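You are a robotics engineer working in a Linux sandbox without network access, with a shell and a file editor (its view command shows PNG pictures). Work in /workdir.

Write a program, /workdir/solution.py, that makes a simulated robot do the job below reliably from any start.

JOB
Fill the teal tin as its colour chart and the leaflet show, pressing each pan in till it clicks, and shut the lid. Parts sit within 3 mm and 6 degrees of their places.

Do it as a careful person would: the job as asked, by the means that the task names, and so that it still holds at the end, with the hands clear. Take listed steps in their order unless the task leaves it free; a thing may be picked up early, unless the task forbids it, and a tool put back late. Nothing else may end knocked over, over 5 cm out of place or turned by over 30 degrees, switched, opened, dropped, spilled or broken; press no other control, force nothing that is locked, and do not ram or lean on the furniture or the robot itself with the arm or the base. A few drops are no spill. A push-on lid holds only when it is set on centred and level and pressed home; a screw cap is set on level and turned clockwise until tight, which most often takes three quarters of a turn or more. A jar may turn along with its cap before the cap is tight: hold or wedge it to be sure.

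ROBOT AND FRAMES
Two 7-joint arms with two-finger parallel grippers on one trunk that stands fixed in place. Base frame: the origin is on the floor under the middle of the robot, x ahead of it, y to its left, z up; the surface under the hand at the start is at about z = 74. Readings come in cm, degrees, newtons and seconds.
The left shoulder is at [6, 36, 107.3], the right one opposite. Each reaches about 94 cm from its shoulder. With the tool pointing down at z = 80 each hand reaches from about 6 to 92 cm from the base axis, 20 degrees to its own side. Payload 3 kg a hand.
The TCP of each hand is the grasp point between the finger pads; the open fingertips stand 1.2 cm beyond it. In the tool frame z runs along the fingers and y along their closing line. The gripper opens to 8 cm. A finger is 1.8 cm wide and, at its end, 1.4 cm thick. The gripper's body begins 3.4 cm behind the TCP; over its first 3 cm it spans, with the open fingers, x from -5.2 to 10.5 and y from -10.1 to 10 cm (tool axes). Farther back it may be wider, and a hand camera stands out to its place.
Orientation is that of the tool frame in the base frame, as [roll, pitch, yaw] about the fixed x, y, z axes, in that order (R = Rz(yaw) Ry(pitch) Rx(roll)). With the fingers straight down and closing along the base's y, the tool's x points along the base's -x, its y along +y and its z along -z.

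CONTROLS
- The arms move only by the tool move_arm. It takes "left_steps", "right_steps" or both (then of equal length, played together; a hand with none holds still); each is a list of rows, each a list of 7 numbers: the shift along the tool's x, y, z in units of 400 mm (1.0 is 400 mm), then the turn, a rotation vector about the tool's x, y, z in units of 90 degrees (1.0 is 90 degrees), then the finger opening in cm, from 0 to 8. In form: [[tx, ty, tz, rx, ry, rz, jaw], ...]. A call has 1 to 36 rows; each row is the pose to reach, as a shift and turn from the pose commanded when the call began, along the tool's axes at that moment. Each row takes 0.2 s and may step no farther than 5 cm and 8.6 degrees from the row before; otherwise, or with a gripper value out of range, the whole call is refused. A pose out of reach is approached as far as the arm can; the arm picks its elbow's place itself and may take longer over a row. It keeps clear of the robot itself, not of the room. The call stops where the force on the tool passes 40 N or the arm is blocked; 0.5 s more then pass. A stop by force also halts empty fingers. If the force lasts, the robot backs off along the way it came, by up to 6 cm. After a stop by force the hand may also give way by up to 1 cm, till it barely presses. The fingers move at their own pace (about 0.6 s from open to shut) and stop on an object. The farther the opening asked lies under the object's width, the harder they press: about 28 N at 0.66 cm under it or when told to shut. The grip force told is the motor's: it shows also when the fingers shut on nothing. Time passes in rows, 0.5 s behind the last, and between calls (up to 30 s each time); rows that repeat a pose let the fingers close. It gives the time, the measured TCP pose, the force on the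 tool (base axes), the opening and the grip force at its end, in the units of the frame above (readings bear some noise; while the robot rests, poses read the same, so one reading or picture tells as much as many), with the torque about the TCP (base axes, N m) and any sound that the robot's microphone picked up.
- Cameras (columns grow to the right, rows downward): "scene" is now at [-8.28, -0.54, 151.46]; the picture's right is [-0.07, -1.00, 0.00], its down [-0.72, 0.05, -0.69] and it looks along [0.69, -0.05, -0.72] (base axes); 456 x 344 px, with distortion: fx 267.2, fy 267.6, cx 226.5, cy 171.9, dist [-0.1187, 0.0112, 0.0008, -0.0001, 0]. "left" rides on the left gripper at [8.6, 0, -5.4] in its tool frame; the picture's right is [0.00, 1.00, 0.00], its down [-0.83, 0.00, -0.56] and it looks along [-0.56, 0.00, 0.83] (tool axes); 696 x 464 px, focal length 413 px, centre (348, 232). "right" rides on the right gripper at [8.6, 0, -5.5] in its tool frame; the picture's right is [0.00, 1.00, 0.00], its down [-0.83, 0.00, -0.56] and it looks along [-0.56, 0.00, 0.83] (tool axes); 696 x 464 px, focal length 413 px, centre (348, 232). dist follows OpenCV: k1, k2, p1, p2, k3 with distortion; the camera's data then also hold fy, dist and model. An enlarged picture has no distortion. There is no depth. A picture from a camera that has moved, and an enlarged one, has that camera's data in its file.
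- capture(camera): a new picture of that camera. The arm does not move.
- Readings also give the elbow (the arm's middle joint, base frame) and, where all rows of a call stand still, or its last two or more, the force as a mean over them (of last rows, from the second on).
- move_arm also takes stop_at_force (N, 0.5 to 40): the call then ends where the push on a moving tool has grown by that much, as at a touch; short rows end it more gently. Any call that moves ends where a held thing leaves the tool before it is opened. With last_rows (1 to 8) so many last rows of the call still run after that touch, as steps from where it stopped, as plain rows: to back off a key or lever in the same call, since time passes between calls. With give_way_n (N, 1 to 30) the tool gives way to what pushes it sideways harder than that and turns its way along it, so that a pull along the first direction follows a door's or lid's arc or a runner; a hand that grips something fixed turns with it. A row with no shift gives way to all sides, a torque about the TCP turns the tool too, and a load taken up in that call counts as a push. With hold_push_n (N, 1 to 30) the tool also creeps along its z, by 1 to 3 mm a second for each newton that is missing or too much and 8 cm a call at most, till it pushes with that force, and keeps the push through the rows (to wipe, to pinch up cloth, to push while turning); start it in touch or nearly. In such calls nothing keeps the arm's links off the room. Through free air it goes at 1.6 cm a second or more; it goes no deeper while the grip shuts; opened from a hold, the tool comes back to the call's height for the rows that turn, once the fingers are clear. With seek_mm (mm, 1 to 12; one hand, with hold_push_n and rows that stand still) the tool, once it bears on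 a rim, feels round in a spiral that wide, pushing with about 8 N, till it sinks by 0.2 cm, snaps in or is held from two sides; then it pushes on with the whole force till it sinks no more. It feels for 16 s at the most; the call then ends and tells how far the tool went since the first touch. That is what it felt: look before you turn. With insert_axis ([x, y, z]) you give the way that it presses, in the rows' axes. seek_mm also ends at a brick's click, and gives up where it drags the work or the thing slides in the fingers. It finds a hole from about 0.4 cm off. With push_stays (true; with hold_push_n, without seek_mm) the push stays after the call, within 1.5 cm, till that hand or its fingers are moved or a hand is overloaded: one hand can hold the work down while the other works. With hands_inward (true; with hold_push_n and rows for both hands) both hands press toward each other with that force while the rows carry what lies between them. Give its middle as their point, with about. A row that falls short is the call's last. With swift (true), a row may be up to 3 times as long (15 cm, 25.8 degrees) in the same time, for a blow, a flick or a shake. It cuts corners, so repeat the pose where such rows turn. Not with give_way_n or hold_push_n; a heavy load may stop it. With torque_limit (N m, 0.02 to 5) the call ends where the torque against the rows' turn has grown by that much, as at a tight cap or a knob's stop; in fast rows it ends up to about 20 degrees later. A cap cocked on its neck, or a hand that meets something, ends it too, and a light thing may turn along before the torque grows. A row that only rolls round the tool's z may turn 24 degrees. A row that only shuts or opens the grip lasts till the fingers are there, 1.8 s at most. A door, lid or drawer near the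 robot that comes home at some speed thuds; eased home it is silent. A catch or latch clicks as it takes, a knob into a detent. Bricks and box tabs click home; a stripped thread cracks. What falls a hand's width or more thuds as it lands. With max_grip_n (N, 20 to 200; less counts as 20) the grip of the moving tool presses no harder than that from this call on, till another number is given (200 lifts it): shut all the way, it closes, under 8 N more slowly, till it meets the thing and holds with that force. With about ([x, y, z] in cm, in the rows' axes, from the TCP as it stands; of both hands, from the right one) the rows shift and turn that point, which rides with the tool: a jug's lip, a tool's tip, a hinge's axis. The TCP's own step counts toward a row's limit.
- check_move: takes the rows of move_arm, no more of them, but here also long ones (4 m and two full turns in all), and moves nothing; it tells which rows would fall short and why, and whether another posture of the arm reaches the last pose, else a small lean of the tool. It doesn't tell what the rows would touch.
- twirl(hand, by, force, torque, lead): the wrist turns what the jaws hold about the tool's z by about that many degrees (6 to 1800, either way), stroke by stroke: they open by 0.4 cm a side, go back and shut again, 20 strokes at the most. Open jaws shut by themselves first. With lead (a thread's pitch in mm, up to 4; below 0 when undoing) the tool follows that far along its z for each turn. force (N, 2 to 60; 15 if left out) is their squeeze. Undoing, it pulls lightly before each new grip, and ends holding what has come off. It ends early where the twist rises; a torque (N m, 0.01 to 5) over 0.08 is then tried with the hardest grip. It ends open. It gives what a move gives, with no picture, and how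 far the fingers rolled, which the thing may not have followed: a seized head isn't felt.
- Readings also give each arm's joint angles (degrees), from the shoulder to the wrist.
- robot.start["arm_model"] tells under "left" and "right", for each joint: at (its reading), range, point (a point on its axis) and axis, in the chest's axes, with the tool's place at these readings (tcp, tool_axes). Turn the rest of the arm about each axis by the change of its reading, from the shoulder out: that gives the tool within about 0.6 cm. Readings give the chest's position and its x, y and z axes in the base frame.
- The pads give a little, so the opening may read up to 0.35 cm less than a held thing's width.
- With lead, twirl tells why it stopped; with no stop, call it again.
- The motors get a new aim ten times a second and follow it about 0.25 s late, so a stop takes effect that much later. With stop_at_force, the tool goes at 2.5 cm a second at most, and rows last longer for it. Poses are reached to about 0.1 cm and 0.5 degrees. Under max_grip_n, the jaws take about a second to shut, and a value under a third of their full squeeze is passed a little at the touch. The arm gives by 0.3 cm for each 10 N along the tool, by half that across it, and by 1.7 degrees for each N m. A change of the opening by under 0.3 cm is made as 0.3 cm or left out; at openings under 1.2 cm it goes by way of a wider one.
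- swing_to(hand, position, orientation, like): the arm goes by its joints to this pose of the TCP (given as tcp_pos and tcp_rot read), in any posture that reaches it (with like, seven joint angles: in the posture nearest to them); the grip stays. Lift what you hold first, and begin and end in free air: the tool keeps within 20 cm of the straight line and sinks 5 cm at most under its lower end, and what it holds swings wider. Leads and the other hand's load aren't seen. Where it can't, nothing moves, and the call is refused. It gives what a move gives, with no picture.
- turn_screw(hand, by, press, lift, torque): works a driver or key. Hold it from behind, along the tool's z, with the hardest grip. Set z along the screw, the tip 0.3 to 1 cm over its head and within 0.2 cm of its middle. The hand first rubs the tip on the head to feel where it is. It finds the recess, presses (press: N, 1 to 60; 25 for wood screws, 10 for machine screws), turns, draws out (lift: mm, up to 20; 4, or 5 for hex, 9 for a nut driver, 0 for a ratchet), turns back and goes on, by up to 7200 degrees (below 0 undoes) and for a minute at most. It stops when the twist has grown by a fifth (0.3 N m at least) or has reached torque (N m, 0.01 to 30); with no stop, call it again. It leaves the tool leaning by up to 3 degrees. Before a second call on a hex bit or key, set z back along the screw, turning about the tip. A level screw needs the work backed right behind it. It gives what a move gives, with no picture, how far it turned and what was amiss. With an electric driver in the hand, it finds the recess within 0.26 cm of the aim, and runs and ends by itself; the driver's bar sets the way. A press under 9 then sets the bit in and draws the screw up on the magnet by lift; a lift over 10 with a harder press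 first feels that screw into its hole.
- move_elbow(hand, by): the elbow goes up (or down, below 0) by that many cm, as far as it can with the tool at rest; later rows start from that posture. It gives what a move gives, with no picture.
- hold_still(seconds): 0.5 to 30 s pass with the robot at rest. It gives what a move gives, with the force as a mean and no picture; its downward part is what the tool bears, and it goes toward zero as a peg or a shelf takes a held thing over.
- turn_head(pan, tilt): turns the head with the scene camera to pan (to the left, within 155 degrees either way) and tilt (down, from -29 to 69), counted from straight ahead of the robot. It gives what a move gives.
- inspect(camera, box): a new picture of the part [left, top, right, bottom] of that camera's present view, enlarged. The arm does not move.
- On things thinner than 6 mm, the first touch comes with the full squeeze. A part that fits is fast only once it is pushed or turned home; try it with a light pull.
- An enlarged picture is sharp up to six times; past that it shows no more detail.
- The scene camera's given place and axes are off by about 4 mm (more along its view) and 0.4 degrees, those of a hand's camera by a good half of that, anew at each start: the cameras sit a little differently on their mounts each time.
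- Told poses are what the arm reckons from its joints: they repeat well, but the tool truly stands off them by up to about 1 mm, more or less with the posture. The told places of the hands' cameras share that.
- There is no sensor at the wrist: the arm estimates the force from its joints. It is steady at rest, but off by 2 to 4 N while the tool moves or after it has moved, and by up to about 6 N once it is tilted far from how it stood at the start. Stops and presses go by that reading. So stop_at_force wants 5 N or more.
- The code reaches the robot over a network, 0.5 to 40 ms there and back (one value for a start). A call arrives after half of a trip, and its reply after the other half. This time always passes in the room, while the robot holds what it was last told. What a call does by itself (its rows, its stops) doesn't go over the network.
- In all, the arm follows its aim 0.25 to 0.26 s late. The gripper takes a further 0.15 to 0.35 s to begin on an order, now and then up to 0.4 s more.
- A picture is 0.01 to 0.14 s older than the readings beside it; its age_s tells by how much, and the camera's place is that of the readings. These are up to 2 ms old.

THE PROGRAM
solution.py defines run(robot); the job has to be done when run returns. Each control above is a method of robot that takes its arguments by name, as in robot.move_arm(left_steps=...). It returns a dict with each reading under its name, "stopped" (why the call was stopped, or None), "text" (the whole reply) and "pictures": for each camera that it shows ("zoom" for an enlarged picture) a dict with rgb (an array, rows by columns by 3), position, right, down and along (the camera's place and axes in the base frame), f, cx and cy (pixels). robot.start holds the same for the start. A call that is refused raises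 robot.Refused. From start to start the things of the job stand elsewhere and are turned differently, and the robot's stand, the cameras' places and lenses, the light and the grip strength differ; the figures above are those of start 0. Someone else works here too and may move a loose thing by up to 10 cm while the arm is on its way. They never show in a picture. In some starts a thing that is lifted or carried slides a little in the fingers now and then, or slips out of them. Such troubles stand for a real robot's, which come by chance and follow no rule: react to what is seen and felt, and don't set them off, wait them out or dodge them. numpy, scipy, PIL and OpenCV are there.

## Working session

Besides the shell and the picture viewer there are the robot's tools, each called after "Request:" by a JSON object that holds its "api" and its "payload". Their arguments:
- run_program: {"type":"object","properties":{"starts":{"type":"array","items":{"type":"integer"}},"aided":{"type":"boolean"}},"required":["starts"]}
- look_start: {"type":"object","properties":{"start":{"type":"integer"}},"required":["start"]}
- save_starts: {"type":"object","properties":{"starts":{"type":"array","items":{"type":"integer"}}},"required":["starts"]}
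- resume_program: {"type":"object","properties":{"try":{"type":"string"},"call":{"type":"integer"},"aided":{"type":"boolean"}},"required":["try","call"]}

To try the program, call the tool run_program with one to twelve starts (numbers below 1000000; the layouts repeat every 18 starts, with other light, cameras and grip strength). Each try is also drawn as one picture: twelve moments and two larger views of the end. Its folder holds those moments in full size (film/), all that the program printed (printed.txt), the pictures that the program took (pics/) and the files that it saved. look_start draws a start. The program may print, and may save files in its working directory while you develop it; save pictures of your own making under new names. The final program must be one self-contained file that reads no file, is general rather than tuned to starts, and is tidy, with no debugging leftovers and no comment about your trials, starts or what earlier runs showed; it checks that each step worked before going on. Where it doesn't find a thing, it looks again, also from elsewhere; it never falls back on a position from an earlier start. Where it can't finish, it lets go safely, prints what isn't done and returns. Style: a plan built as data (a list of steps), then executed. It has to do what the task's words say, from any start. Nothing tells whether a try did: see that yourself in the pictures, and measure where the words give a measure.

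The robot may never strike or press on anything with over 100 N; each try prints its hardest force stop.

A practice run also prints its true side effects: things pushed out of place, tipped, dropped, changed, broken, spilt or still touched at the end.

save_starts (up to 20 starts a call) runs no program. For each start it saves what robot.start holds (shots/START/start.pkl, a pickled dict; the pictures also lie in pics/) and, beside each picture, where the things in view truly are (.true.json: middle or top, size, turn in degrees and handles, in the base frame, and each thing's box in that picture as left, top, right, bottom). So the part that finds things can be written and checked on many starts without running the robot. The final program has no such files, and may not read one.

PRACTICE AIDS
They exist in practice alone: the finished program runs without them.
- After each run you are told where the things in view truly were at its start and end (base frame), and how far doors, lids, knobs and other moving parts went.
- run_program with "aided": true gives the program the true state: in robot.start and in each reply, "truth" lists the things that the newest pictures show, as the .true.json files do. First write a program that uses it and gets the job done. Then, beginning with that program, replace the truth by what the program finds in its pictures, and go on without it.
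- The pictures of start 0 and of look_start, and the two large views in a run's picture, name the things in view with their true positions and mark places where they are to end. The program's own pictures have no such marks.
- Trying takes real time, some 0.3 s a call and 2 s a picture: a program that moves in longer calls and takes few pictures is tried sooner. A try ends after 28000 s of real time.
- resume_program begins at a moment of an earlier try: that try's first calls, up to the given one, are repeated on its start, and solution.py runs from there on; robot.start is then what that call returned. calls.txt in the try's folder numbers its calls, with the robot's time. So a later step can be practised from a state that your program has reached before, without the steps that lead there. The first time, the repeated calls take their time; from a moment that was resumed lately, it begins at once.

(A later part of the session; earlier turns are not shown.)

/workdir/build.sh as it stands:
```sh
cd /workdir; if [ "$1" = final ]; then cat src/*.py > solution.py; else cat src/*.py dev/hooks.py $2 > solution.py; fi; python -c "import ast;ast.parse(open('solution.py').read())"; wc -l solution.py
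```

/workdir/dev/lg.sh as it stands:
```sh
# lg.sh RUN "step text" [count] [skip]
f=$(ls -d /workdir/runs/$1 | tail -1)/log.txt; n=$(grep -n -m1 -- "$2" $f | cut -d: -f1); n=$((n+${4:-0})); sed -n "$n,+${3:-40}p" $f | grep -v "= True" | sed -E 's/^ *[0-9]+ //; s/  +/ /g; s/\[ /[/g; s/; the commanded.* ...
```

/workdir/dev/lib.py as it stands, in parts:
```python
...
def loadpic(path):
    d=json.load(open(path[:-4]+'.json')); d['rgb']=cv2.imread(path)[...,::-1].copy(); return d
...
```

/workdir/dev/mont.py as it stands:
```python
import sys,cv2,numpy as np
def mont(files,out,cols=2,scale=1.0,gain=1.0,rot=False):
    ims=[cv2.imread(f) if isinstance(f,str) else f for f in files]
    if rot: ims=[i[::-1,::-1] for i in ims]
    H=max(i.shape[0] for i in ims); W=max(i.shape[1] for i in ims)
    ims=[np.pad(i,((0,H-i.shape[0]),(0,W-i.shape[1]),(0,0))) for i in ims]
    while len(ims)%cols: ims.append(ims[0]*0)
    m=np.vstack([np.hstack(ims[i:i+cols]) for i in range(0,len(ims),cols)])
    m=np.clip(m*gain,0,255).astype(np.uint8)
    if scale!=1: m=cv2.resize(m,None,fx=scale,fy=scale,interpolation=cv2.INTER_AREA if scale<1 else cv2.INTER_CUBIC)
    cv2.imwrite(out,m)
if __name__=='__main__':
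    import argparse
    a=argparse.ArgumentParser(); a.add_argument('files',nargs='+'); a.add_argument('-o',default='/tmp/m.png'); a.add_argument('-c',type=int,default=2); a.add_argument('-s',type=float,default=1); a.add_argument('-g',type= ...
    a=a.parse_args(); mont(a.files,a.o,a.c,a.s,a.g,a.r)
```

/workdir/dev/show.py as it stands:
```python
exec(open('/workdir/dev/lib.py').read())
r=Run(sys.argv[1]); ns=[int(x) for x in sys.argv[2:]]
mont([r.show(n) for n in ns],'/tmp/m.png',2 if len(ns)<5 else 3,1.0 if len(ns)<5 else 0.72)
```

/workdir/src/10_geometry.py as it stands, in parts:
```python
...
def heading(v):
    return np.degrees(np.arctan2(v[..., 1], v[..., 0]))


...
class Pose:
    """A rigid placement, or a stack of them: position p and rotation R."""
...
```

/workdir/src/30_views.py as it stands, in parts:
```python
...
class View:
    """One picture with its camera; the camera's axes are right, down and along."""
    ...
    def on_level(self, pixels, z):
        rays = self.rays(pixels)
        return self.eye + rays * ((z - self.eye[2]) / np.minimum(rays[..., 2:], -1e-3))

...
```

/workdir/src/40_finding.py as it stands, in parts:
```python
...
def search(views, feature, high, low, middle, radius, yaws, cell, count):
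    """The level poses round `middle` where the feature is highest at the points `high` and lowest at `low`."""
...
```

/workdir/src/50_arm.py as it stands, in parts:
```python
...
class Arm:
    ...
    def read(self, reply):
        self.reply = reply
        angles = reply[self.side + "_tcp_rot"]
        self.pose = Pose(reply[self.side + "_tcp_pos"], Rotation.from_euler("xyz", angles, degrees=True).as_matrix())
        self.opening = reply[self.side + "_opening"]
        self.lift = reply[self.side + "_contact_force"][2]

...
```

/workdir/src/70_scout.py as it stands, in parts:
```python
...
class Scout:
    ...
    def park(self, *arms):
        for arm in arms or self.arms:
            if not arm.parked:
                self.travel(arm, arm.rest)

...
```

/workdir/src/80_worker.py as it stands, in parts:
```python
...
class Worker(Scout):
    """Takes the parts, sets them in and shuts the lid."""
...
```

```bash
cd /workdir && head -12 runs/015_start21/printed.txt | cut -c1-900; python - <<'EOF'
import re,numpy as np,math
# swivel over the run, from logged joints
for run in ('014_start21','014_start1'):
    out=[]
    for l in open(f'runs/{run}/log.txt'):
        m=re.search(r'c(\d+)\s+\. (\w) (\d+) \[(.*?)\] \[(.*?)\].* j \[(.*?)\] e \[(.*?)\]',l)
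        if m and int(m[3])>=10 and m[2]=='r' and int(m[1])<215:
            print(m[1],m[2],m[3],np.array(m[4].split(),float).round(0),np.array(m[5].split(),float).round(0),'j',' '.join(m[6].split()),'e',' '.join(m[7].split()))
    break
EOF
```

```text
{'at': [20.33, -3.09, 5.05, 126.08, 0.34, 57.01, 25.23], 'range': [[-164.0, 164.0], [-99.0, 99.0], [-164.0, 164.0], [6.0, 174.0], [-164.0, 164.0], [-33.0, 179.0], [-209.0, 119.0]], 'point': [[6.0, 36.0, 0.0], [6.0, 36.0, 0.0], [4.4, 36.59, 31.55], [11.85, 33.06, 32.0], [45.03, 17.39, 18.0], [45.03, 17.39, 18.0], [52.99, 13.65, 7.29]], 'axis': [[0.0, 0.0, -1.0], [0.3475, 0.9377, 0.0], [0.0505, -0.0187, -0.9985], [0.4286, 0.9035, 0.0047], [-0.7588, 0.3571, 0.5448], [0.4257, 0.9049, -0.0002], [0.0004, 0.0001, 1.0]], 'slides': [False, False, False, False, False, False, False], 'tcp': [52.98, 13.64, -2.71], 'tool_axes': [[-1.0, -0.0007, 0.0004], [-0.0007, 1.0, -0.0001], [-0.0004, -0.0001, -1.0]]}
start l [ 52.97  13.67 104.6 ] [-180.     0.  -179.9] j [ 20  -3   5 126   0  57  25] e [ 12.  33. 139.] sw 0 t 0.0 []
rest l [ 39.    44.02 107.24] [-179.9    0.   180. ] j [  3 -39 -15 154 -10  65  -5] e [ -8.  39. 137.] sw -11 t 2.6 []
 up 0.3 l [ 39.03  43.97 107.25] [-180.    0.  180.] j [ -9 -38  -4 154  -3  64 -11] e [ -7.  35. 137.] sw -3 t 3.6 ['left hand out of reach, approached as far as the arm can: row 1']
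start r [ 57.67 -38.07 108.32] [-180.    -0.1  180. ] j [ -3  -6   1 123   0  62  -2] e [ 11. -36. 140.] sw 0 t 0.0 []
rest r [ 38.99 -44.01 107.24] [-180.     0.   179.9] j [ -8 -38  -5 154  -4  64 -10] e [ -7. -35. 137.] sw 4 t 5.4 []
 up 0.4 r [ 39.02 -44.   107.23] [-180.    -0.1  180. ] j [ -8 -38  -5 154  -4  64 -10] e [ -7. -35. 137.] sw 4 t 6.2 ['right hand out of reach, approached as far as the arm can: row 1']
mv r [50.03 -9.96 95.  ] [-179.8    0.1 -140. ] j [ 15   4  16 134  -2  42  -8] e [ 15. -31. 138.] sw 1 t 8.9 []
 up 0.2 r [ 50.03 -10.01  95.01] [-179.8    0.2 -140.1] j [ 15   4  16 134  -2  42  -8] e [ 15. -31. 138.] sw 1 t 9.7 ['right hand out of reach, approached as far as the arm can: row 1']
mv r [ 66.   -17.04  91.92] [-179.9   -0.1  179.9] j [ 12  24   6 109  -3  47  20] e [ 26. -31. 133.] sw 3 t 11.7 []
 up 0.3 r [ 65.98 -17.01  91.94] [-179.9   -0.1  180. ] j [ 12  24   6 109  -3  47  20] e [ 26. -31. 133.] sw 3 t 12.5 ['right hand out of reach, approached as far as the arm can: row 1']
mv r [51.99  5.02 92.12] [180.   0. 120.] j [ 39  22   3 112  -2  46 103] e [ 21. -24. 133.] sw 1 t 15.0 []
13 r 11 [ 56. -18.  99.] [-180.  -14. -160.] j 8 10 13 116 -2 69 2 e 19 -32 137
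18 r 10 [ 39. -44. 107.] [-180.    0. -180.] j -7 -38 -6 154 -4 64 -10 e -7 -35 137
47 r 20 [ 62. -32.  99.] [178.   3. -48.] j -4 9 8 118 -1 57 -127 e 19 -36 137
48 r 15 [ 65. -28.  80.] [-180.   -0.    6.] j -4 34 11 116 -12 31 -171 e 31 -36 129
56 r 20 [ 64. -23.  99.] [172.  -2. -89.] j 6 16 8 108 -3 64 -77 e 22 -33 135
57 r 12 [ 61. -18.  99.] [ 180.  -14. -162.] j 16 18 2 105 0 72 0 e 23 -31 135
60 r 14 [55. 10. 80.] [-180.   -0. -132.] j 35 43 9 97 -10 41 2 e 28 -19 125
67 r 20 [55. 10. 79.] [-180.    0.   -1.] j 15 50 33 95 -36 46 -115 e 33 -24 122
68 r 17 [ 75. -25.  79.] [180.  -0.   6.] j -16 54 31 87 -34 48 -159 e 36 -40 120
89 r 20 [ 57. -45.  80.] [-180.    0. -126.] j -19 24 8 133 -9 23 -58 e 26 -42 133
97 r 20 [ 62. -33.  80.] [-180.   -0.  -57.] j -21 31 22 124 -24 28 -103 e 29 -41 130
98 r 10 [ 75. -23.  80.] [180.  -0.   6.] j -15 54 32 87 -35 49 -156 e 36 -39 120
119 r 20 [62. -2. 80.] [-180.   -0.  -82.] j 14 43 19 100 -21 40 -54 e 32 -27 125
127 r 14 [61.  4. 79.] [ 179.  -28. -144.] j 32 65 8 54 -6 89 2 e 33 -18 113
129 r 11 [61.  4. 77.] [ 179.  -28. -144.] j 32 68 8 52 -6 88 2 e 33 -18 111
133 r 19 [60.  4. 80.] [-180.    0.  -55.] j 15 46 24 97 -25 43 -74 e 32 -26 124
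140 r 15 [60.  3. 79.] [ 180.   -0. -144.] j 29 44 7 97 -7 40 4 e 30 -21 124
142 r 11 [60.  4. 77.] [ 180.   -0. -144.] j 30 47 7 96 -8 38 4 e 30 -21 123
153 r 20 [60.  3. 79.] [-180.    0.  -16.] j 9 49 31 96 -33 44 -109 e 33 -27 123
154 r 14 [ 62. -21.  79.] [-180.    0.    6.] j -20 39 34 117 -37 35 -147 e 31 -40 128
171 r 20 [ 51. -32. 107.] [-180.    0.  -84.] j -43 -23 44 136 18 62 -106 e 5 -27 139
172 r 14 [ 39. -44. 107.] [180.   0. 180.] j -60 -50 40 152 32 73 -41 e 0 -16 132
190 r 20 [63.  7. 84.] [-180.   -0. -117.] j -107 -60 130 82 50 61 -50 e 21 -9 118
198 r 20 [63.  7. 79.] [-180.    0.    6.] j -115 -59 142 82 41 53 -170 e 23 -10 118
199 r 10 [ 62. -19.  79.] [-180.    0.    6.] j -121 -44 138 115 47 40 -199 e 24 -16 126
214 r 20 [ 54. -35.  84.] [-170.   14.  -99.] j -118 -27 122 140 76 34 -139 e 21 -23 133
```

```bash
cd /workdir && grep -l "leant" runs/*/log.txt runs/*/printed.txt runs/*/calls.txt 2>/dev/null; cat > dev/exp2.py <<'EOF'

def run(robot):
    w=Worker(robot); w.park()
    ims=[]
    for pan in (100,50,-50,-100):
        robot.turn_head(pan=pan,tilt=35)
        p=robot.capture(camera='scene')['pictures']['scene']; ims.append(p['rgb'])
    cv2.imwrite('around.png',np.vstack([np.hstack(ims[:2]),np.hstack(ims[2:])])[...,::-1])
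EOF
sh build.sh dev dev/exp2.py; python - <<'EOF'
import cv2,numpy as np,glob
ims=[cv2.resize(cv2.imread(glob.glob(f'/workdir/shots/{i}/pics/*scene.png')[0]),(320,241)) for i in range(18)]
for i,im in enumerate(ims): cv2.putText(im,str(i),(5,20),0,0.7,(0,255,255),2)
ims+= [ims[0]*0]*2
cv2.imwrite('/tmp/m.png',np.vstack([np.hstack(ims[i:i+5]) for i in range(0,20,5)]))
EOF
```

```text
runs/014_start21/log.txt
2122 solution.py
```

View /tmp/m.png

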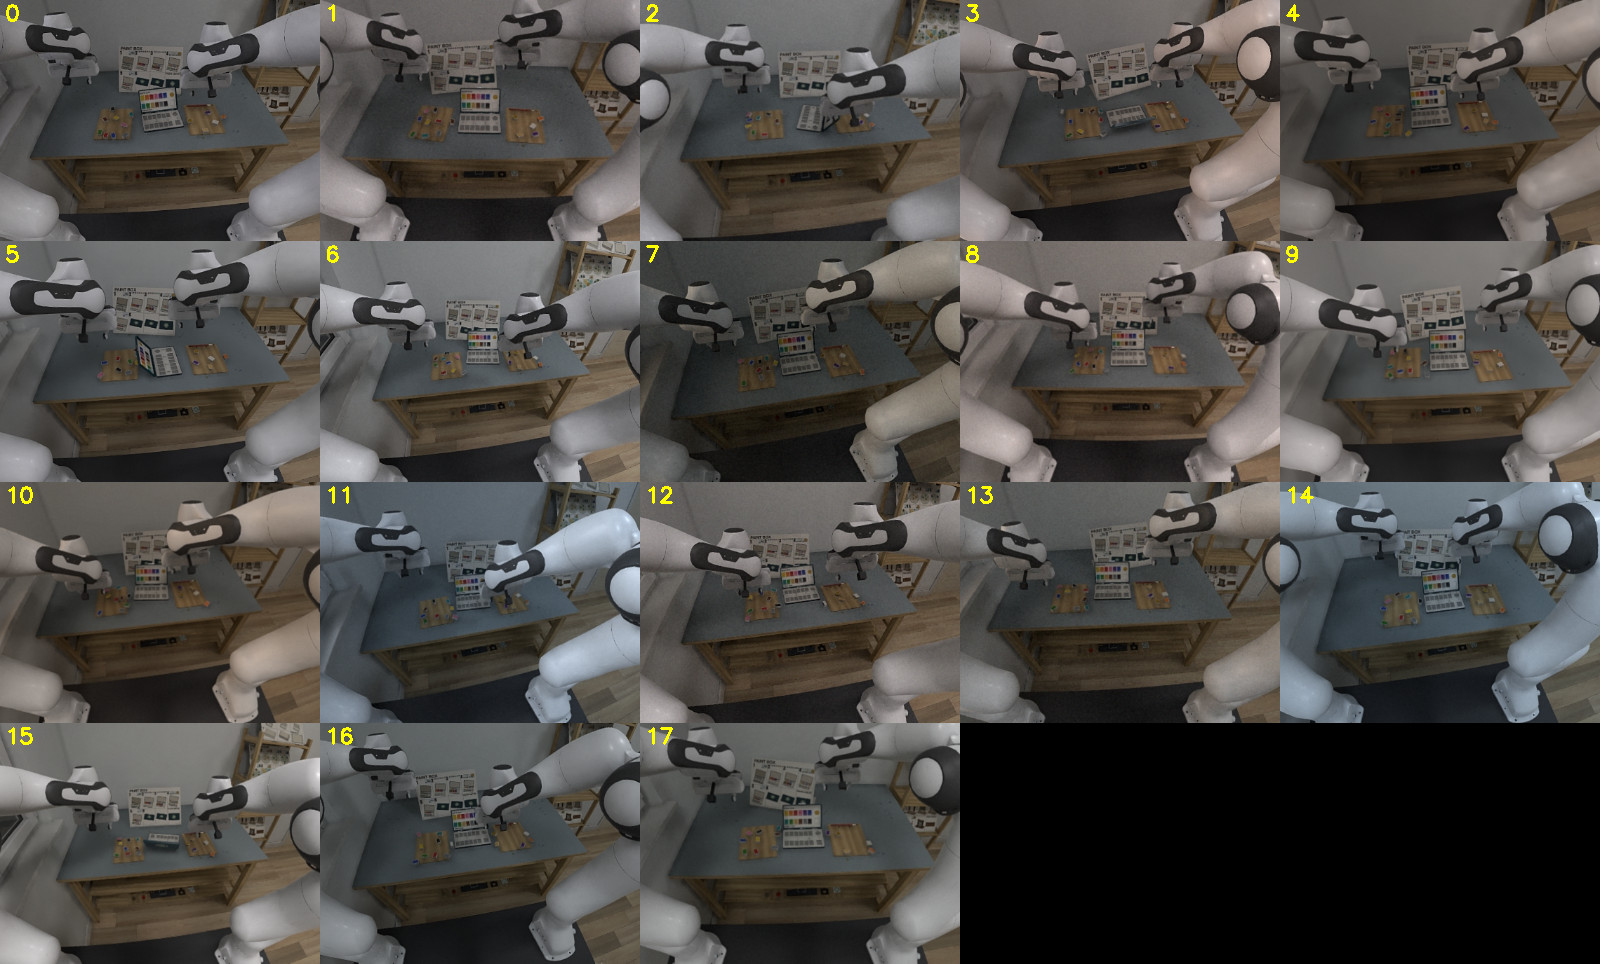

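Request:
{"api": "run_program", "payload": {"starts": [21]}}

```text
start 21: the program ran to its end; ended at 13 s after 10 calls; force stops 0; side effects: none; picture: runs/016_start21/film.png
truly, at the start (base frame, cm): teal tin middle [64.2, -17.1, 74.8], turned 96.0 degrees; white eraser middle [58.8, -44.8, 75.4], turned 88.0 degrees; travel brush middle [70.6, -40.5, 76.2], turned -90.0 degrees; large green pan middle [53.0, 16.5, 75.4], turned 38.0 degrees; large red pan middle [62.3, -1.4, 75.2], turned -96.0 degrees; large grey pan middle [51.9, -2.2, 75.1], turned 37.0 degrees; large blue pan middle [63.2, 16.1, 75.4], turned -82.0 degrees; large yellow pan middle [55.0, 10.3, 75.4], turned 138.0 degrees; large brown pan middle [69.9, 3.1, 75.4], turned -137.0 degrees; large pink pan middle [72.6, 21.7, 75.1], turned -94.0 degrees; large black pan middle [71.3, 9.6, 75.4], turned -87.0 degrees; large teal pan middle [69.6, -1.9, 75.1], turned -71.0 degrees; large purple pan middle [52.0, -32.9, 75.4], turned -172.0 degrees; large beige pan middle [66.8, -45.1, 75.4], turned 37.0 degrees; large orange pan middle [54.8, -51.8, 74.8], turned -86.0 degrees; round gold pan middle [59.8, -33.4, 75.4], turned 14.0 degrees
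truly, at the end (base frame, cm): teal tin middle [64.2, -17.1, 74.8], turned 96.0 degrees; white eraser middle [58.8, -44.8, 75.4], turned 88.0 degrees; travel brush middle [70.6, -40.5, 76.2], turned -90.0 degrees; large green pan middle [53.0, 16.5, 75.4], turned 38.0 degrees; large red pan middle [62.3, -1.4, 75.2], turned -96.0 degrees; large grey pan middle [51.9, -2.2, 75.1], turned 37.0 degrees; large blue pan middle [63.2, 16.1, 75.4], turned -82.0 degrees; large yellow pan middle [55.0, 10.3, 75.4], turned 138.0 degrees; large brown pan middle [69.9, 3.1, 75.4], turned -137.0 degrees; large pink pan middle [72.6, 21.7, 75.1], turned -94.0 degrees; large black pan middle [71.3, 9.6, 75.4], turned -87.0 degrees; large teal pan middle [69.6, -1.9, 75.1], turned -71.0 degrees; large purple pan middle [52.0, -32.9, 75.4], turned -172.0 degrees; large beige pan middle [66.8, -45.1, 75.4], turned 37.0 degrees; large orange pan middle [54.8, -51.8, 74.8], turned -86.0 degrees; round gold pan middle [59.8, -33.4, 75.4], turned 14.0 degrees
```

View /workdir/runs/016_start21/around.png

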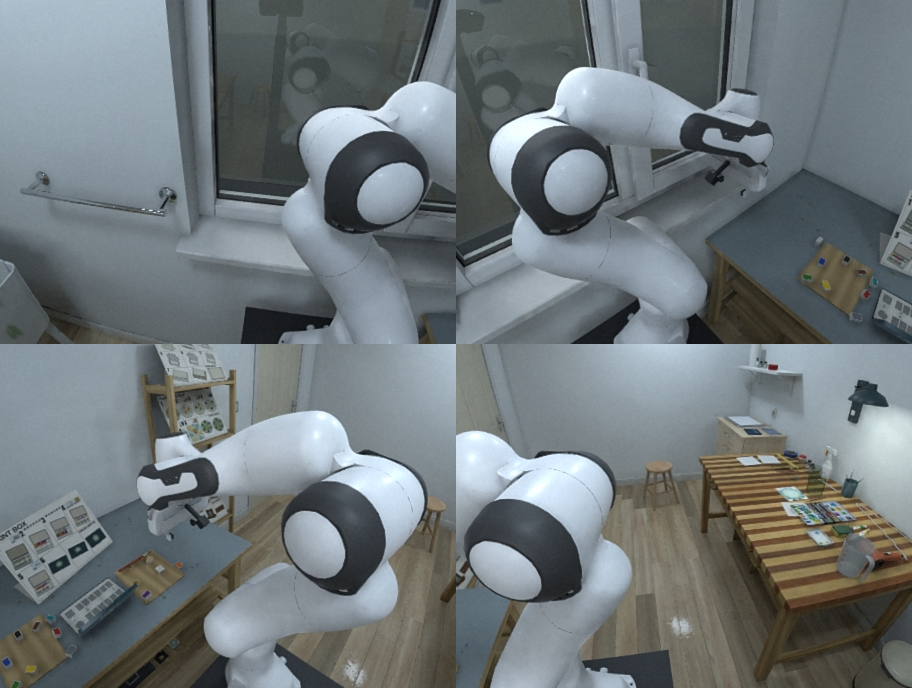

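```bash
cd /workdir && cat dev/lib.py dev/plansim.py; python - <<'EOF'
exec(open('/workdir/dev/lib.py').read())
import pickle
B=pickle.load(open('/workdir/dev/benches.pkl','rb'))
print(type(B), len(B))
for k in (B if isinstance(B,dict) else range(len(B))):
    b=B[k]; 
    try:
        e=Pose(*b['edge']); print(k,'edge',e.p.round(1),round(e.yaw,1),'tin',b['tin'][0].round(1),round(Pose(*b['tin']).yaw),'boards',[x[0][:2].round(0) for x in b['boards']])
    except Exception as ex: print(k,ex); break
EOF
```

```text
import glob,pickle,json,sys,time
for _f in sorted(glob.glob('/workdir/src/*.py')): exec(compile(open(_f).read(),_f,'exec'))
sys.path.insert(0,'/workdir/dev')
from mont import mont
np.set_printoptions(precision=3,suppress=True,linewidth=170)
def loadpic(path):
    d=json.load(open(path[:-4]+'.json')); d['rgb']=cv2.imread(path)[...,::-1].copy(); return d
def draw(view,pts,img=None,col=(0,255,0),gain=1.4):
    if img is None: img=np.clip(view.rgb[...,::-1]*gain,0,255).astype(np.uint8).copy()
    for u,v in view.project(pts).reshape(-1,2):
        if 0<=u<img.shape[1] and 0<=v<img.shape[0]: cv2.circle(img,(int(u*16-8),int(v*16-8)),14,col,-1,cv2.LINE_AA,4)
    return img
def unpack(d):
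    v=View(dict(position=d['p'],right=d['R'][:,0],down=d['R'][:,1],along=d['R'][:,2],f=d['f'][0],fy=d['f'][1],cx=d['centre'][0],cy=d['centre'][1],rgb=d['rgb']))
    v.hidden=Boxes(*d['hid']); return v
def truthpose(t): return level(*t['centre'],t['yaw'])
def dataset():
    out={}
    for d in sorted(glob.glob('/workdir/runs/009_*')+glob.glob('/workdir/runs/010_*')+glob.glob('/workdir/runs/011_*')):
        s=int(d.split('start')[1]); o=pickle.load(open(d+'/out.pkl','rb'))
        for c in ('scene','left','right'):
            for t in json.load(open(f'/workdir/shots/{s%18}/pics/000_{c}.true.json'))['things']: o['truth'].setdefault(t['name'],t)
        o['scene']=[unpack(v) for v in o['scene']]; o['views']=[(a,b,k,[unpack(v) for v in vs]) for a,b,k,vs in o['views']]
        out[s%18]=o
    return dict(sorted(out.items()))
def stitch(vs):
    t=vs[1:]; c=t[0].centre; W,H=int(696+196*696/380),int(464+170*696/380)
    img=np.zeros((H,W,3),np.uint8)
    for v in t:
        d=c-v.centre; M=np.float32([[1,0,d[0]],[0,1,d[1]]])
        w=cv2.warpAffine(v.rgb,M,(W,H),flags=cv2.INTER_CUBIC,borderMode=cv2.BORDER_REPLICATE); m=cv2.warpAffine(np.ones(v.rgb.shape[:2],np.uint8),M,(W,H),flags=cv2.INTER_NEAREST)
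        img[m>0]=w[m>0]
    return unpack(dict(p=t[0].camera.p,R=t[0].camera.R,f=t[0].f,centre=c,rgb=img,hid=(t[0].hidden.c,t[0].hidden.R,t[0].hidden.h)))
def crop(v,point,r=60,k=3):
    u,w=np.clip(v.project(point),r,v.size-r).astype(int)
    return View(dict(position=v.eye,right=v.camera.R[:,0],down=v.camera.R[:,1],along=v.camera.R[:,2],f=v.f[0]*k,cx=(v.centre[0]-u+r)*k,cy=(v.centre[1]-w+r)*k,rgb=cv2.resize(v.rgb[w-r:w+r,u-r:u+r],None,fx=k,fy=k,interpolation=cv2.INTER_CUBIC)))
def plan_view(b,extra=(),k=7,centre=None,size=(62,90)):
    c=np.mean([x.p for x in b.boards],0) if centre is None else centre
    img=np.full((int(size[0]*k),int(size[1]*k),3),255,np.uint8)
    px=lambda P:np.column_stack([(c[1]+size[1]/2-P[:,1])*k,(c[0]+size[0]*0.55-P[:,0])*k]).astype(np.int32)
    def boxes(B,col):
        for cc,R,h in zip(B.c,B.R,B.h):
            P=cc+(np.array(list(itertools.product((-1,1),repeat=3)))*h)@R.T; cv2.polylines(img,[cv2.convexHull(px(P))],True,col,1,cv2.LINE_AA)
    boxes(b.board_boxes(),(0,140,200)); boxes(b.fixtures(),(150,150,150)); boxes(b.tin.boxes(),(130,130,0)); boxes(b.loose(),(0,0,0))
    for p in b.parts: cv2.putText(img,getattr(p,'name','').replace('large ','')[:4]+(' %d'%p.pose.tilt if p.pose.tilt>3 else ''),tuple(map(int,px(p.pose.p[None])[0]+(-12,-12))),0,0.4,(0,0,200))
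    for a in b.arms: cv2.circle(img,tuple(map(int,px(a.shoulder[None])[0])),int(79.4*k),(0,200,0),1)
    cv2.polylines(img,[px(b.edge(np.array([(0,-60,0),(0,60,0.)])))],False,(0,0,0),1)
    for B in extra: boxes(B,(255,0,255))
    return img
KIND={k.name:k for k in (*KINDS,BRUSH)}
class Run:
    def __init__(s,pat):
        s.d=sorted(glob.glob('/workdir/runs/'+pat))[-1]; s.g=pickle.load(open(s.d+'/dbg.pkl','rb')); s.fits=s.g['views']
        s.files=dict(zip([int(l.split()[0]) for l in open(s.d+'/calls.txt') if 'inspect' in l],sorted(glob.glob(s.d+'/pics/*_zoom.png'),key=lambda f:int(f.split('/')[-1].split('_')[0]))))
    def view(s,n,hidden=None):
        v=View(loadpic(s.files[n])); p,R,tp,tR,o,side=s.g['cams'][n]; v.camera=Pose(p,R); v.tool=Pose(tp,tR); v.opening=o; v.side=side; v.n=n
        v.hidden=Boxes(*hidden) if hidden else fingers(o).grown(0.08).at(v.tool); return v
    def case(s,f):
        who,c,ns,hs,name,p0,p1,filled=f
        thing=KIND.get(name) or Tin()
        if name=='tin':
            for w,x in zip(thing.wells,filled): w.filled=x
        return thing,[s.view(n,h) for n,h in zip(ns,hs)],Pose(*p0),Pose(*p1)
    def at(s,n,who=None): return [s.case(f) for f in s.fits if f[2][-1]==n and who in (None,f[0])]
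    def show(s,n,who=None,gain=1.3):
        img=None
        for (t,vs,p0,p1) in s.at(n,who):
            v=vs[-1]; P=t.edges(p1,v).at(p1).points; img=draw(v,P[v.sees(P)],img,(0,255,0) if not isinstance(t,Tin) else (0,0,255),gain)
        return img if img is not None else draw(s.view(n),np.zeros((0,3)),gain=gain)
    def bench(s,key,L=None):
        o=s.g['states'][key]; L=int(s.d.split('start')[1])%18
        class R_: pass
        r=R_(); r.start=pickle.load(open(f'/workdir/shots/{L}/start.pkl','rb')); arms=[Arm(r,x) for x in ('left','right')]
        for a,(p,op,jaw) in zip(arms,o['arms']): a.pose,a.opening,a.jaw=Pose(*p),op,jaw
        b=Bench(arms,o['table']); b.boards=[Pose(*x) for x in o['boards']]; b.edge=Pose(*o['edge']); b.leaflet=o['leaflet'] and Pose(*o['leaflet']); b.tin.pose=Pose(*o['tin']); b.tin.angle=o['angle']; b.rests=Boxes(*o['rests'])
        b.parts=[Part(KIND[k],Pose(*p),c) for k,p,c in o['parts']]
        for w,(c,f) in zip(b.tin.wells,o['wells']): w.colour,w.filled=c,f
        return b
exec(open('/workdir/dev/lib.py').read())
B=pickle.load(open('/workdir/dev/benches.pkl','rb'))
names='yellow orange red pink purple blue teal green beige brown grey black eraser gold brush'.split()
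class R_: pass
def bench(L):
    r=R_(); r.start=pickle.load(open(f'/workdir/shots/{L}/start.pkl','rb')); arms=[Arm(r,s) for s in ('left','right')]
    for a in arms: a.pose=a.rest
    o=B[L]; b=Bench(arms,74.0); b.boards=[Pose(*x) for x in o['boards']]; b.edge=Pose(*o['edge']); b.leaflet=Pose(*o['leaflet']); b.tin.pose=Pose(*o['tin'])
    for n,k,p in o['parts']:
        q=Part({x.name:x for x in (*KINDS,BRUSH)}[k],Pose(*p)); q.name=n; b.parts.append(q)
    return b
def stage(b,p,g,takers):
    held=g.hold.inv(); l=b.landing(g.arm,p,held,max(1,min(2,upright_rank(p.kind,p.pose.R))),takers); ly=l@held
    p.pose=squared(ly); p.pose=p.pose.shifted(UP*(lowest(p.kind,ly)-0.12-lowest(p.kind,p.pose)))
    return '>%s'%('%d'%ly.tilt if ly.tilt>3 else '')
if __name__=='__main__':
  for L in eval(sys.argv[1]):
    b=bench(L); t0=time.time(); line=[]
    hard=[p for p in b.parts if not b.can_take(p,*b.parts)]; line.append(str([p.name for p in hard]) if hard else '')
    if hard or not b.workable(0.5,[]):
        m=b.tin_shift(hard+[p for p in b.parts if p not in hard])
        if m: line.append('SHIFT %s %s %.0f'%(m[0].arm.side,(m[1].p-b.tin.pose.p).round(1),wrap(m[1].yaw-b.tin.pose.yaw))); b.tin.pose=m[1]
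        else: line.append('NOSHIFT!')
    line.append('(%.1fs)'%(time.time()-t0))
    for n,w in zip(names,b.tin.wells):
        p=[p for p in b.parts if n in p.name][0]; s=''; takers=b.setters(w)
        for _ in range(4):
            g=b.next_grasp(p,takers) if takers else None
            if not g:
                o=b.blocker(p); g=o and b.next_grasp(o,b.arms,direct=False)
                if g: s+='[%s%s]'%(o.name,stage(b,o,g,b.arms)); continue
                s+='!!NONE'; break
            sl=slant(p.pose@g.hold); s+=g.arm.side[0].upper()+('%d'%sl if sl>4 else '')
            ax=abs(g.hold.R[:,1]).max(); s+='~' if ax<0.99 and not p.kind.round else ''
            if b.entry(g.arm,w,g.hold.inv()): break
            s+=stage(b,p,g,takers)
        b.parts.remove(p); w.filled=True; line.append(s)
    lp=b.lid_push(); line.append('lid %s %d'%(lp[0].side,slant(lp[1][0])) if lp else 'NOLID!')
    print(L,' '.join(line),'%.1fs'%(time.time()-t0),flush=True)
<class 'dict'> 18
0 edge [44.6 -1.3 74. ] 0.0 tin [66.1 -6.3 74.8] -83 boards [array([ 66., -30.]), array([66., 21.])]
1 edge [34.2  0.1 74. ] 0.0 tin [56.6 -0.7 74.8] -92 boards [array([ 55., -25.]), array([58., 26.])]
2 edge [ 53.5 -14.5  74. ] 0.0 tin [ 78.9 -17.7  74.8] 163 boards [array([76., 10.]), array([ 75., -41.])]
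3 edge [38.2 -1.1 74. ] 0.0 tin [ 64.2 -17.1  74.8] 96 boards [array([ 60., -40.]), array([63.,  9.])]
4 edge [ 39.7 -19.4  74. ] 0.0 tin [62.3 -4.1 74.8] -89 boards [array([ 61., -31.]), array([64., 21.])]
5 edge [43.8 -1.  74. ] 0.0 tin [ 66.2 -11.7  74.8] 4 boards [array([ 65., -36.]), array([66., 15.])]
6 edge [48.7 -9.6 74. ] 0.0 tin [ 75.6 -15.6  74.8] -99 boards [array([ 71., -40.]), array([71., 10.])]
7 edge [ 34.3 -10.7  74. ] 0.0 tin [ 57.3 -15.5  74.8] -90 boards [array([ 56., -40.]), array([56., 10.])]
8 edge [44.4 -2.9 74. ] 0.0 tin [67.3 -5.5 74.8] -90 boards [array([ 66., -31.]), array([66., 20.])]
9 edge [ 40.5 -23.5  74. ] 0.0 tin [ 62.3 -10.5  74.8] -90 boards [array([ 59., -35.]), array([64., 16.])]
10 edge [44.7 -4.1 74. ] 0.0 tin [70.  -6.5 74.8] -97 boards [array([ 66., -31.]), array([66., 20.])]
11 edge [44.2 -0.9 74. ] 0.0 tin [ 69.7 -15.6  74.8] -94 boards [array([ 66., -40.]), array([67., 10.])]
12 edge [ 48.7 -12.5  74. ] 0.0 tin [ 76.3 -15.9  74.8] -88 boards [array([ 70., -40.]), array([71.,  9.])]
13 edge [ 48.9 -16.4  74. ] 0.0 tin [75.  -1.9 74.8] -92 boards [array([ 70., -25.]), array([71., 24.])]
14 edge [ 34.7 -10.9  74. ] 0.0 tin [ 57.3 -15.5  74.8] -90 boards [array([ 56., -41.]), array([56., 10.])]
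15 edge [54.5 -7.5 74. ] 0.0 tin [ 82.6 -15.7  74.8] 76 boards [array([ 76., -40.]), array([76.,  9.])]
16 edge [ 38.8 -25.7  74. ] 0.0 tin [ 63.6 -10.4  74.8] -91 boards [array([ 61., -35.]), array([61., 15.])]
17 edge [ 38.8 -20.   74. ] 0.0 tin [62.3 -5.5 74.8] -90 boards [array([ 60., -31.]), array([61., 19.])]
```

```bash
cd /workdir && ls runs/016_start21/pics; python - <<'EOF'
exec(open('/workdir/dev/lib.py').read())
fs=sorted(glob.glob('/workdir/runs/016_start21/pics/*scene.png'))
vs=[View(loadpic(f)) for f in fs]
for f,v in zip(fs,vs): print(f[-20:],v.eye,heading(v.camera.R[:,2]))
v=[v for v in vs if 30<heading(v.camera.R[:,2])<70][-1]
print(v.on_level(np.array([348.,168]),74),v.on_level(np.array([250.,240]),74))
EOF
sed -n 1,200p src/10_geometry.py
```

```text
000_left.json
000_left.png
000_right.json
000_right.png
000_scene.json
000_scene.png
005_scene.json
005_scene.png
007_scene.json
007_scene.png
009_scene.json
009_scene.png
011_scene.json
011_scene.png
1/pics/000_scene.png [ -8.36  -2.83 152.2 ] -19.372804065829428
1/pics/005_scene.png [-17.96   8.77 153.13] 100.09241636837413
1/pics/007_scene.png [-10.66   6.82 153.13] 49.939123109248854
1/pics/009_scene.png [-10.68  -6.83 153.13] -50.05499712235602
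1/pics/011_scene.png [-17.94  -8.78 153.13] -99.9253163117246
[116.966  52.569  74.   ] [39.136 51.579 74.   ]
# ---------------------------------------------------------------- geometry

UP = np.array([0.0, 0.0, 1.0])


def rot(axis, degrees):
    """Rotation matrix about a named axis or a vector."""
    axis = np.eye(3)["xyz".index(axis)] if isinstance(axis, str) else unit(axis)
    return cv2.Rodrigues(axis * math.radians(degrees))[0]


def rotvec(R):
    """Rotation vector in degrees."""
    return Rotation.from_matrix(R).as_rotvec(degrees=True)


def from_rotvec(w):
    return cv2.Rodrigues(np.radians(np.asarray(w, float)))[0]


def unit(v):
    v = np.asarray(v, float)
    return v / np.maximum(np.linalg.norm(v, axis=-1, keepdims=True), 1e-12)


def wrap(degrees, period=360.0):
    return (degrees + period / 2) % period - period / 2


def dot(a, b):
    return (a * b).sum(-1)


def heading(v):
    return np.degrees(np.arctan2(v[..., 1], v[..., 0]))


def angle_between(a, b):
    return np.degrees(np.arccos(np.clip(dot(unit(a), unit(b)), -1, 1)))


def turn_onto(a, b):
    """The smallest rotation that takes direction a to direction b."""
    axis = np.cross(a, b)
    return rot(axis, angle_between(a, b)) if np.linalg.norm(axis) > 1e-9 else np.eye(3)


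class Pose:
    """A rigid placement, or a stack of them: position p and rotation R."""

    def __init__(self, p=(0, 0, 0), R=None):
        self.p = np.array(p, float)
        self.R = np.eye(3) if R is None else np.array(R, float)

    @staticmethod
    def stack(poses):
        return Pose(np.reshape([pose.p for pose in poses], (-1, 3)), np.reshape([pose.R for pose in poses], (-1, 3, 3)))

    def __getitem__(self, index):
        return Pose(self.p[index], self.R[index])

    def __call__(self, points):
        return np.einsum("...ij,...j->...i", self.R, points) + self.p

    def __matmul__(self, other):
        return Pose(self(other.p), self.R @ other.R)

    def inv(self):
        return Pose(-np.einsum("...ji,...j->...i", self.R, self.p), np.swapaxes(self.R, -1, -2))

    def shifted(self, by):
        return Pose(self.p + by, self.R)

    def along(self, by):
        """Shifted along its own axes."""
        return Pose(self(by), self.R)

    def toward(self, other, share):
        w = rotvec(other.R @ self.R.T)
        return Pose(self.p + share * (other.p - self.p), from_rotvec(share * w) @ self.R)

    def gap(self, other):
        """Distance and angle to another pose."""
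        return np.linalg.norm(other.p - self.p), np.linalg.norm(rotvec(other.R @ self.R.T))

    @property
    def yaw(self):
        return heading(self.R[..., 0])

    @property
    def tilt(self):
        return angle_between(self.R[..., 2], UP)


def turned(R):
    return Pose(R=R)


def level(x, y, z, yaw=0.0):
    return Pose((x, y, z), rot("z", yaw))


class Boxes:
    """A set of oriented boxes: middles, axes and half sizes."""

    def __init__(self, c=(), R=(), h=()):
        self.c = np.array(c, float).reshape(-1, 3)
        self.R = np.array(R, float).reshape(-1, 3, 3)
        self.h = np.array(h, float).reshape(-1, 3)

    @staticmethod
    def spans(*boxes):
        """Axis-parallel boxes, each given as (x0, x1, y0, y1, z0, z1)."""
        b = np.array(boxes, float).reshape(-1, 3, 2)
        return Boxes(b.mean(2), [np.eye(3)] * len(b), abs(b[..., 1] - b[..., 0]) / 2)

    @staticmethod
    def union(sets):
        sets = [Boxes(), *sets]
        return Boxes(*(np.concatenate([getattr(b, field) for b in sets]) for field in "cRh"))

    def __add__(self, other):
        return Boxes.union([self, other])

    def __len__(self):
        return len(self.c)

    def at(self, pose):
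        """These boxes at a pose, or at each pose of a stack."""
        placed = Pose(pose.p.reshape(-1, 1, 3), pose.R.reshape(-1, 1, 3, 3)) @ Pose(self.c, self.R)
        return Boxes(placed.p, placed.R, np.broadcast_to(self.h, placed.p.shape))

    def grown(self, by):
        return Boxes(self.c, self.R, self.h + by)

    def distance(self, points):
        """From each point to the nearest box; below zero inside."""
        points = np.asarray(points, float).reshape(-1, 3)
        if not len(self):
            return np.full(len(points), np.inf)
        d = abs(np.einsum("pbi,bij->pbj", points[:, None] - self.c, self.R)) - self.h
        return (np.linalg.norm(np.maximum(d, 0), axis=2) + np.minimum(d.max(2), 0)).min(1)

    def gaps(self, other, far):
        """For each box a lower bound of its gap to the other boxes, up to `far`; below zero where they overlap."""
        spread = [np.einsum("bij,bj->bi", abs(b.R), b.h) for b in (self, other)]
        i, j = np.nonzero((abs(self.c[:, None] - other.c) - spread[0][:, None] - spread[1] < far).all(2))
        A, B = self.R[i].transpose(0, 2, 1), other.R[j].transpose(0, 2, 1)
        axes = unit(np.concatenate([A, B, np.cross(A[:, :, None], B[:, None]).reshape(-1, 9, 3) + 1e-9], 1))
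        apart = (abs(dot(axes, (other.c[j] - self.c[i])[:, None]))
                 - dot(abs(axes @ self.R[i]), self.h[i, None]) - dot(abs(axes @ other.R[j]), other.h[j, None]))
        gaps = np.full(len(self), float(far))
        np.minimum.at(gaps, i, apart.max(1))
        return gaps

    def clearance(self, other, far=1.5):
        return self.gaps(other, far).min(initial=far)

    def clearances(self, poses, other, far=1.5):
        """The clearance with these boxes at each pose of a stack."""
        return self.at(poses).gaps(other, far).reshape(len(poses.p), len(self)).min(1, initial=far)

    def cast(self, starts, ends):
        """For each line, the share of its length at which it first meets a box; infinite if it never does."""
        starts, ends = np.broadcast_arrays(np.reshape(starts, (-1, 3)), np.reshape(ends, (-1, 3)))
        start = np.einsum("pbi,bij->pbj", starts[:, None] - self.c, self.R)
        way = np.einsum("pi,bij->pbj", ends - starts, self.R)
        way = np.where(abs(way) < 1e-9, 1e-9, way)
        a, b = (-self.h - start) / way, (self.h - start) / way
        enter, leave = np.minimum(a, b).max(2), np.maximum(a, b).min(2)
        return np.where((enter < leave) & (leave > 0), enter, np.inf).min(1, initial=np.inf)

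    def hide(self, eye, points):
        """Which points lie behind or in a box, as seen from the eye."""
        return self.cast(eye, points) < 1

    def top(self, points):
        """The height of the highest surface under each point."""
        return np.reshape(points, (-1, 3))[:, 2] - self.cast(points, points - UP)
```

```bash
cd /workdir && sed -n 826,905p runs/014_start21/log.txt | grep -v "= True" | sed -E 's/^ *[0-9]+ //; s/  +/ /g; s/\[ /[/g; s/; the commanded.*//; s/ j \[[^]]*\] e \[[^]]*\]//' | cut -c1-170; python dev/show.py '014_start21' 529 535 536 555
```

```text
c516 . r 5 [59.73 -33.57 79.54] [180. -0.1 -79.8] F [-1. 1. 1.] o 2.78 t 702.7
c517 weigh_up p517 Fit(([59.75 -33.46 77.77] y-5.1 t0.3) s0.86 n125) d [0.04 0.02 0.02] 0.4
c517 set_in round pan
c518 . r 20 [61.6 -9.23 79.63] [179.8 -0.1 6.1] F [-1. 0. 1.] o 2.78 t 707.4
c519 watch_tin p519 Fit(([65.81 -17.36 74.62] y96.3 t0.4) s0.95 n130) d [0. -0.05 0.09] 0.4
c520 weigh_up p520 Fit(([61.45 -9.21 77.83] y80.9 t0.3) s0.90 n125) d [-0.04 -0.01 -0.03] 0.2
c521 . r 3 [61.52 -9.28 78.47] [179.4 0.1 6.7] F [0. -2. 2.] o 2.8 t 708.6
c522 . r 4 [61.58 -9.41 77.93] [179.4 0.1 6.6] F [-1. -2. 1.] o 2.8 t 710.0
c523 weigh_up p523 Fit(([61.2 -9.47 75.97] y81.4 t1.8) s0.95 n126) d [-0.23 -0.07 -0.16] 1.5
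c523 watch_marks p523 Fit(([65.85 -17.36 74.59] y96.3 t0.0) s1.00 n36) d [0.04 0.01 0. ] 0.0
c524 . r 2 [61.78 -9.26 78.64] [-179.4 -1.6 6.1] F [-2. 0. -0.] o 2.8 t 711.0
c525 . r 4 [61.78 -9.26 78.13] [-179.4 -1.6 6.2] F [-3. 1. 1.] o 2.8 t 712.3
c526 weigh_up p526 Fit(([61.45 -9.26 76.16] y80.9 t0.4) s0.89 n125) d [0. 0. 0.] 0.3
c526 watch_marks p526 Fit(([65.85 -17.35 74.59] y96.3 t0.0) s1.00 n25) d [0. 0.01 0. ] 0.0
c527 . r 5 [61.73 -9.28 77.4 ] [-179.4 -1.6 6.2] F [-1. 1. 1.] o 2.8 t 713.9
c528 . r 3 [61.73 -9.27 77.4 ] [-179.4 -1.6 6.2] F [-1. 1. 1.] o 2.8 t 715.0
c529 . r 3 [61.73 -9.28 77.4 ] [-179.4 -1.6 6.2] F [-1. 1. 1.] o 2.8 t 716.1
c530 . r 3 [61.84 -9.3 77.42] [-179.4 -1.6 6.2] F [-0. 0. 2.] o 2.8 t 717.2
c531 . r 3 [61.74 -9.28 77.39] [-179.4 -1.6 6.2] F [0. -1. 1.] o 2.8 t 718.4
c532 . r 4 [61.74 -9.27 77.15] [-179.4 -1.6 6.2] F [-1. -1. 2.] o 2.8 t 719.7
c532 RELEASE round pan [0.02 0.01 -0.21] yaw -15.3 tilt 0.4 held [-0.38 -0.01 1.96]
c533 . r 3 [61.74 -9.27 77.15] [-179.4 -1.6 6.2] F [-1. -0. 2.] o 3.32 t 721.0
c534 . r 5 [61.71 -9.24 80.64] [-179.4 -1.6 6.2] F [0. -1. 0.] o 3.32 t 722.5
c534 lies_in right round pan
c535 lies_in p535 Fit(([61.57 -9.26 75.23] y96.3 t8.1) s0.96 n161) d [0.13 0.03 0.24] 8.1
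c535 = False
c535 find_again right round pan([61.41 -9.27 75.18] y81.0 t0.4)[0.7 0.54 0.12]
c535 check right round pan([61.41 -9.27 75.18] y81.0 t0.4)[0.7 0.54 0.12]
c536 check p536 Fit(([61.57 -9.26 75.23] y81.1 t8.1) s0.93 n169) d [0.15 0.02 0.04] 7.7
c536 !! set_in the round pan has not dropped into its place
c536 !! fill the round pan has not dropped into its place
c536 recover
c537 . r 5 [61.7 -9.28 83.62] [-179.4 -1.6 6.2] F [-0. 1. -1.] o 3.32 t 724.2
c537 fill round pan
c537 find_all
c537 take round pan([61.57 -9.26 75.23] y81.1 t8.1)[0.77 0.6 0.17] G(right ([0. 0. 1.8] y-45.9 t0.0) 4.3)
c538 . r 8 [60.86 -9.32 80.48] [175.9 -6.9 35.3] F [1. -0. -1.] o 4.32 t 726.4
c538 check right round pan([61.57 -9.26 75.23] y81.1 t8.1)[0.77 0.6 0.17]
c539 check p539 Fit(([61.55 -9.24 75.26] y81.2 t8.2) s0.95 n169) d [-0.01 0.02 0.03] 0.3
c540 . r 2 [60.96 -9.29 78.84] [176.2 -7.3 35.3] F [0. -0. 1.] o 4.32 t 727.4
c541 . r 7 [61.4 -9.34 76.98] [176.2 -7.4 35.3] F [-4. -0. -0.] o 4.32 t 729.3
c542 . r 3 [61.4 -9.34 76.98] [176.2 -7.4 35.3] F [-3. -0. -0.] o 2.78 t 731.0
c543 . r 5 [61.36 -9.29 79.51] [176.2 -7.4 35.3] F [-0. -0. 2.] o 2.78 t 732.5
c544 weigh_up p544 Fit(([61.58 -9.3 77.77] y81.1 t9.5) s0.78 n123) d [0.01 -0.02 -0.02] 1.5
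c544 weigh_up p544 Fit(([61.42 -9.42 77.59] y80.9 t8.9) s0.86 n124) d [-0.15 -0.14 -0.2 ] 1.5
c544 set_in round pan
c545 . r 8 [61.73 -9.25 79.8 ] [-178.4 0. 6.4] F [-2. -1. 1.] o 2.78 t 734.8
c546 watch_tin p546 Fit(([65.86 -17.41 74.6 ] y96.2 t0.3) s0.97 n136) d [0.01 -0.06 0.01] 0.3
c547 weigh_up p547 Fit(([61.44 -9.25 77.88] y52.4 t0.8) s0.95 n124) d [-0.02 -0.01 -0.02] 0.7
c548 . r 3 [61.75 -9.34 78.57] [-179.3 -0.7 6. ] F [-0. -0. 1.] o 2.78 t 736.0
c549 . r 4 [61.72 -9.36 78.05] [-179.3 -0.7 6. ] F [-1. -1. 0.] o 2.78 t 737.3
c550 weigh_up p550 Fit(([61.48 -9.38 76.15] y51.9 t0.6) s0.93 n124) d [0.03 0.01 0.02] 0.3
c550 watch_marks p550 Fit(([65.89 -17.42 74.57] y96.2 t0.0) s1.00 n34) d [0.03 -0.01 0. ] 0.0
c551 . r 5 [61.73 -9.33 77.43] [-179.3 -0.7 6. ] F [-1. 1. 2.] o 2.78 t 738.9
c552 . r 5 [61.71 -9.34 77.05] [-179.3 -0.7 6. ] F [-0. -1. 3.] o 2.78 t 740.5
c552 RELEASE round pan [-0.01 0.01 -0.23] yaw -44.3 tilt 0.6 held [-0.26 0.02 1.9 ]
c553 . r 3 [61.7 -9.35 76.99] [-179.4 -0.7 6. ] F [-1. 0. 2.] o 3.28 t 741.8
c554 . r 5 [61.69 -9.3 80.4 ] [-179.3 -0.7 6. ] F [-0. 0. 1.] o 3.28 t 743.3
c554 lies_in right round pan
c555 lies_in p555 Fit(([61.52 -9.31 75.06] y96.2 t0.3) s1.00 n140) d [0.04 0.04 0.09] 0.3
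c555 #### STEP press in the round pan
c556 . r 4 [61.52 -9.35 78.57] [-180. 0.2 6.5] F [-1. -0. 2.] o 0.0 t 744.7
c557 . r 3 [61.52 -9.36 78.57] [-180. 0.2 6.5] F [-1. 0. 2.] o 0.0 t 745.8
c557 push_home right [61.49 -9.35 75.82] 1.0 30
c558 . r 3 [61.49 -9.32 77.36] [-180. 0.2 6.5] F [-2. -0. 1.] o 0.0 t 746.9
c559 . r 9 [61.53 -9.3 76.93] [-180. 0.2 6.4] F [-8. -2. 20.] o 0.0 t 749.3 heard: snap
c560 . r 7 [61.46 -9.29 79.32] [-180. 0.2 6.5] F [1. 0. 2.] o 0.0 t 751.2
c560 #### STEP set in the brush
c560 fill brush
c560 find_all
c560 take brush([70.49 -40.43 76.1 ] y-0.2 t90.0) G(right ([0. 0.9 0. ] y90.0 t90.0) 2.3)
c561 . r 16 [70.44 -40.51 80.52] [179.8 -0.2 -90.2] F [-0. -0. 0.] o 2.3 t 754.9
c561 check right brush([70.49 -40.43 76.1 ] y-0.2 t90.0)
c562 check p562 Fit(([70.44 -40.53 76.05] y-0.7 t90.0) s0.89 n180) d [-0.05 -0.1 -0.06] 0.5
c563 . r 2 [70.42 -40.5 78.81] [-180. 0.3 -90.7] F [-1. -0. 0.] o 2.3 t 755.9Traceback (most recent call last):
  File "/workdir/dev/show.py", line 3, in <module>
    mont([r.show(n) for n in ns],'/tmp/m.png',2 if len(ns)<5 else 3,1.0 if len(ns)<5 else 0.72)
          ~~~~~~^^^
  File "<string>", line 69, in show
  File "<string>", line 56, in view
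KeyError: 529
```

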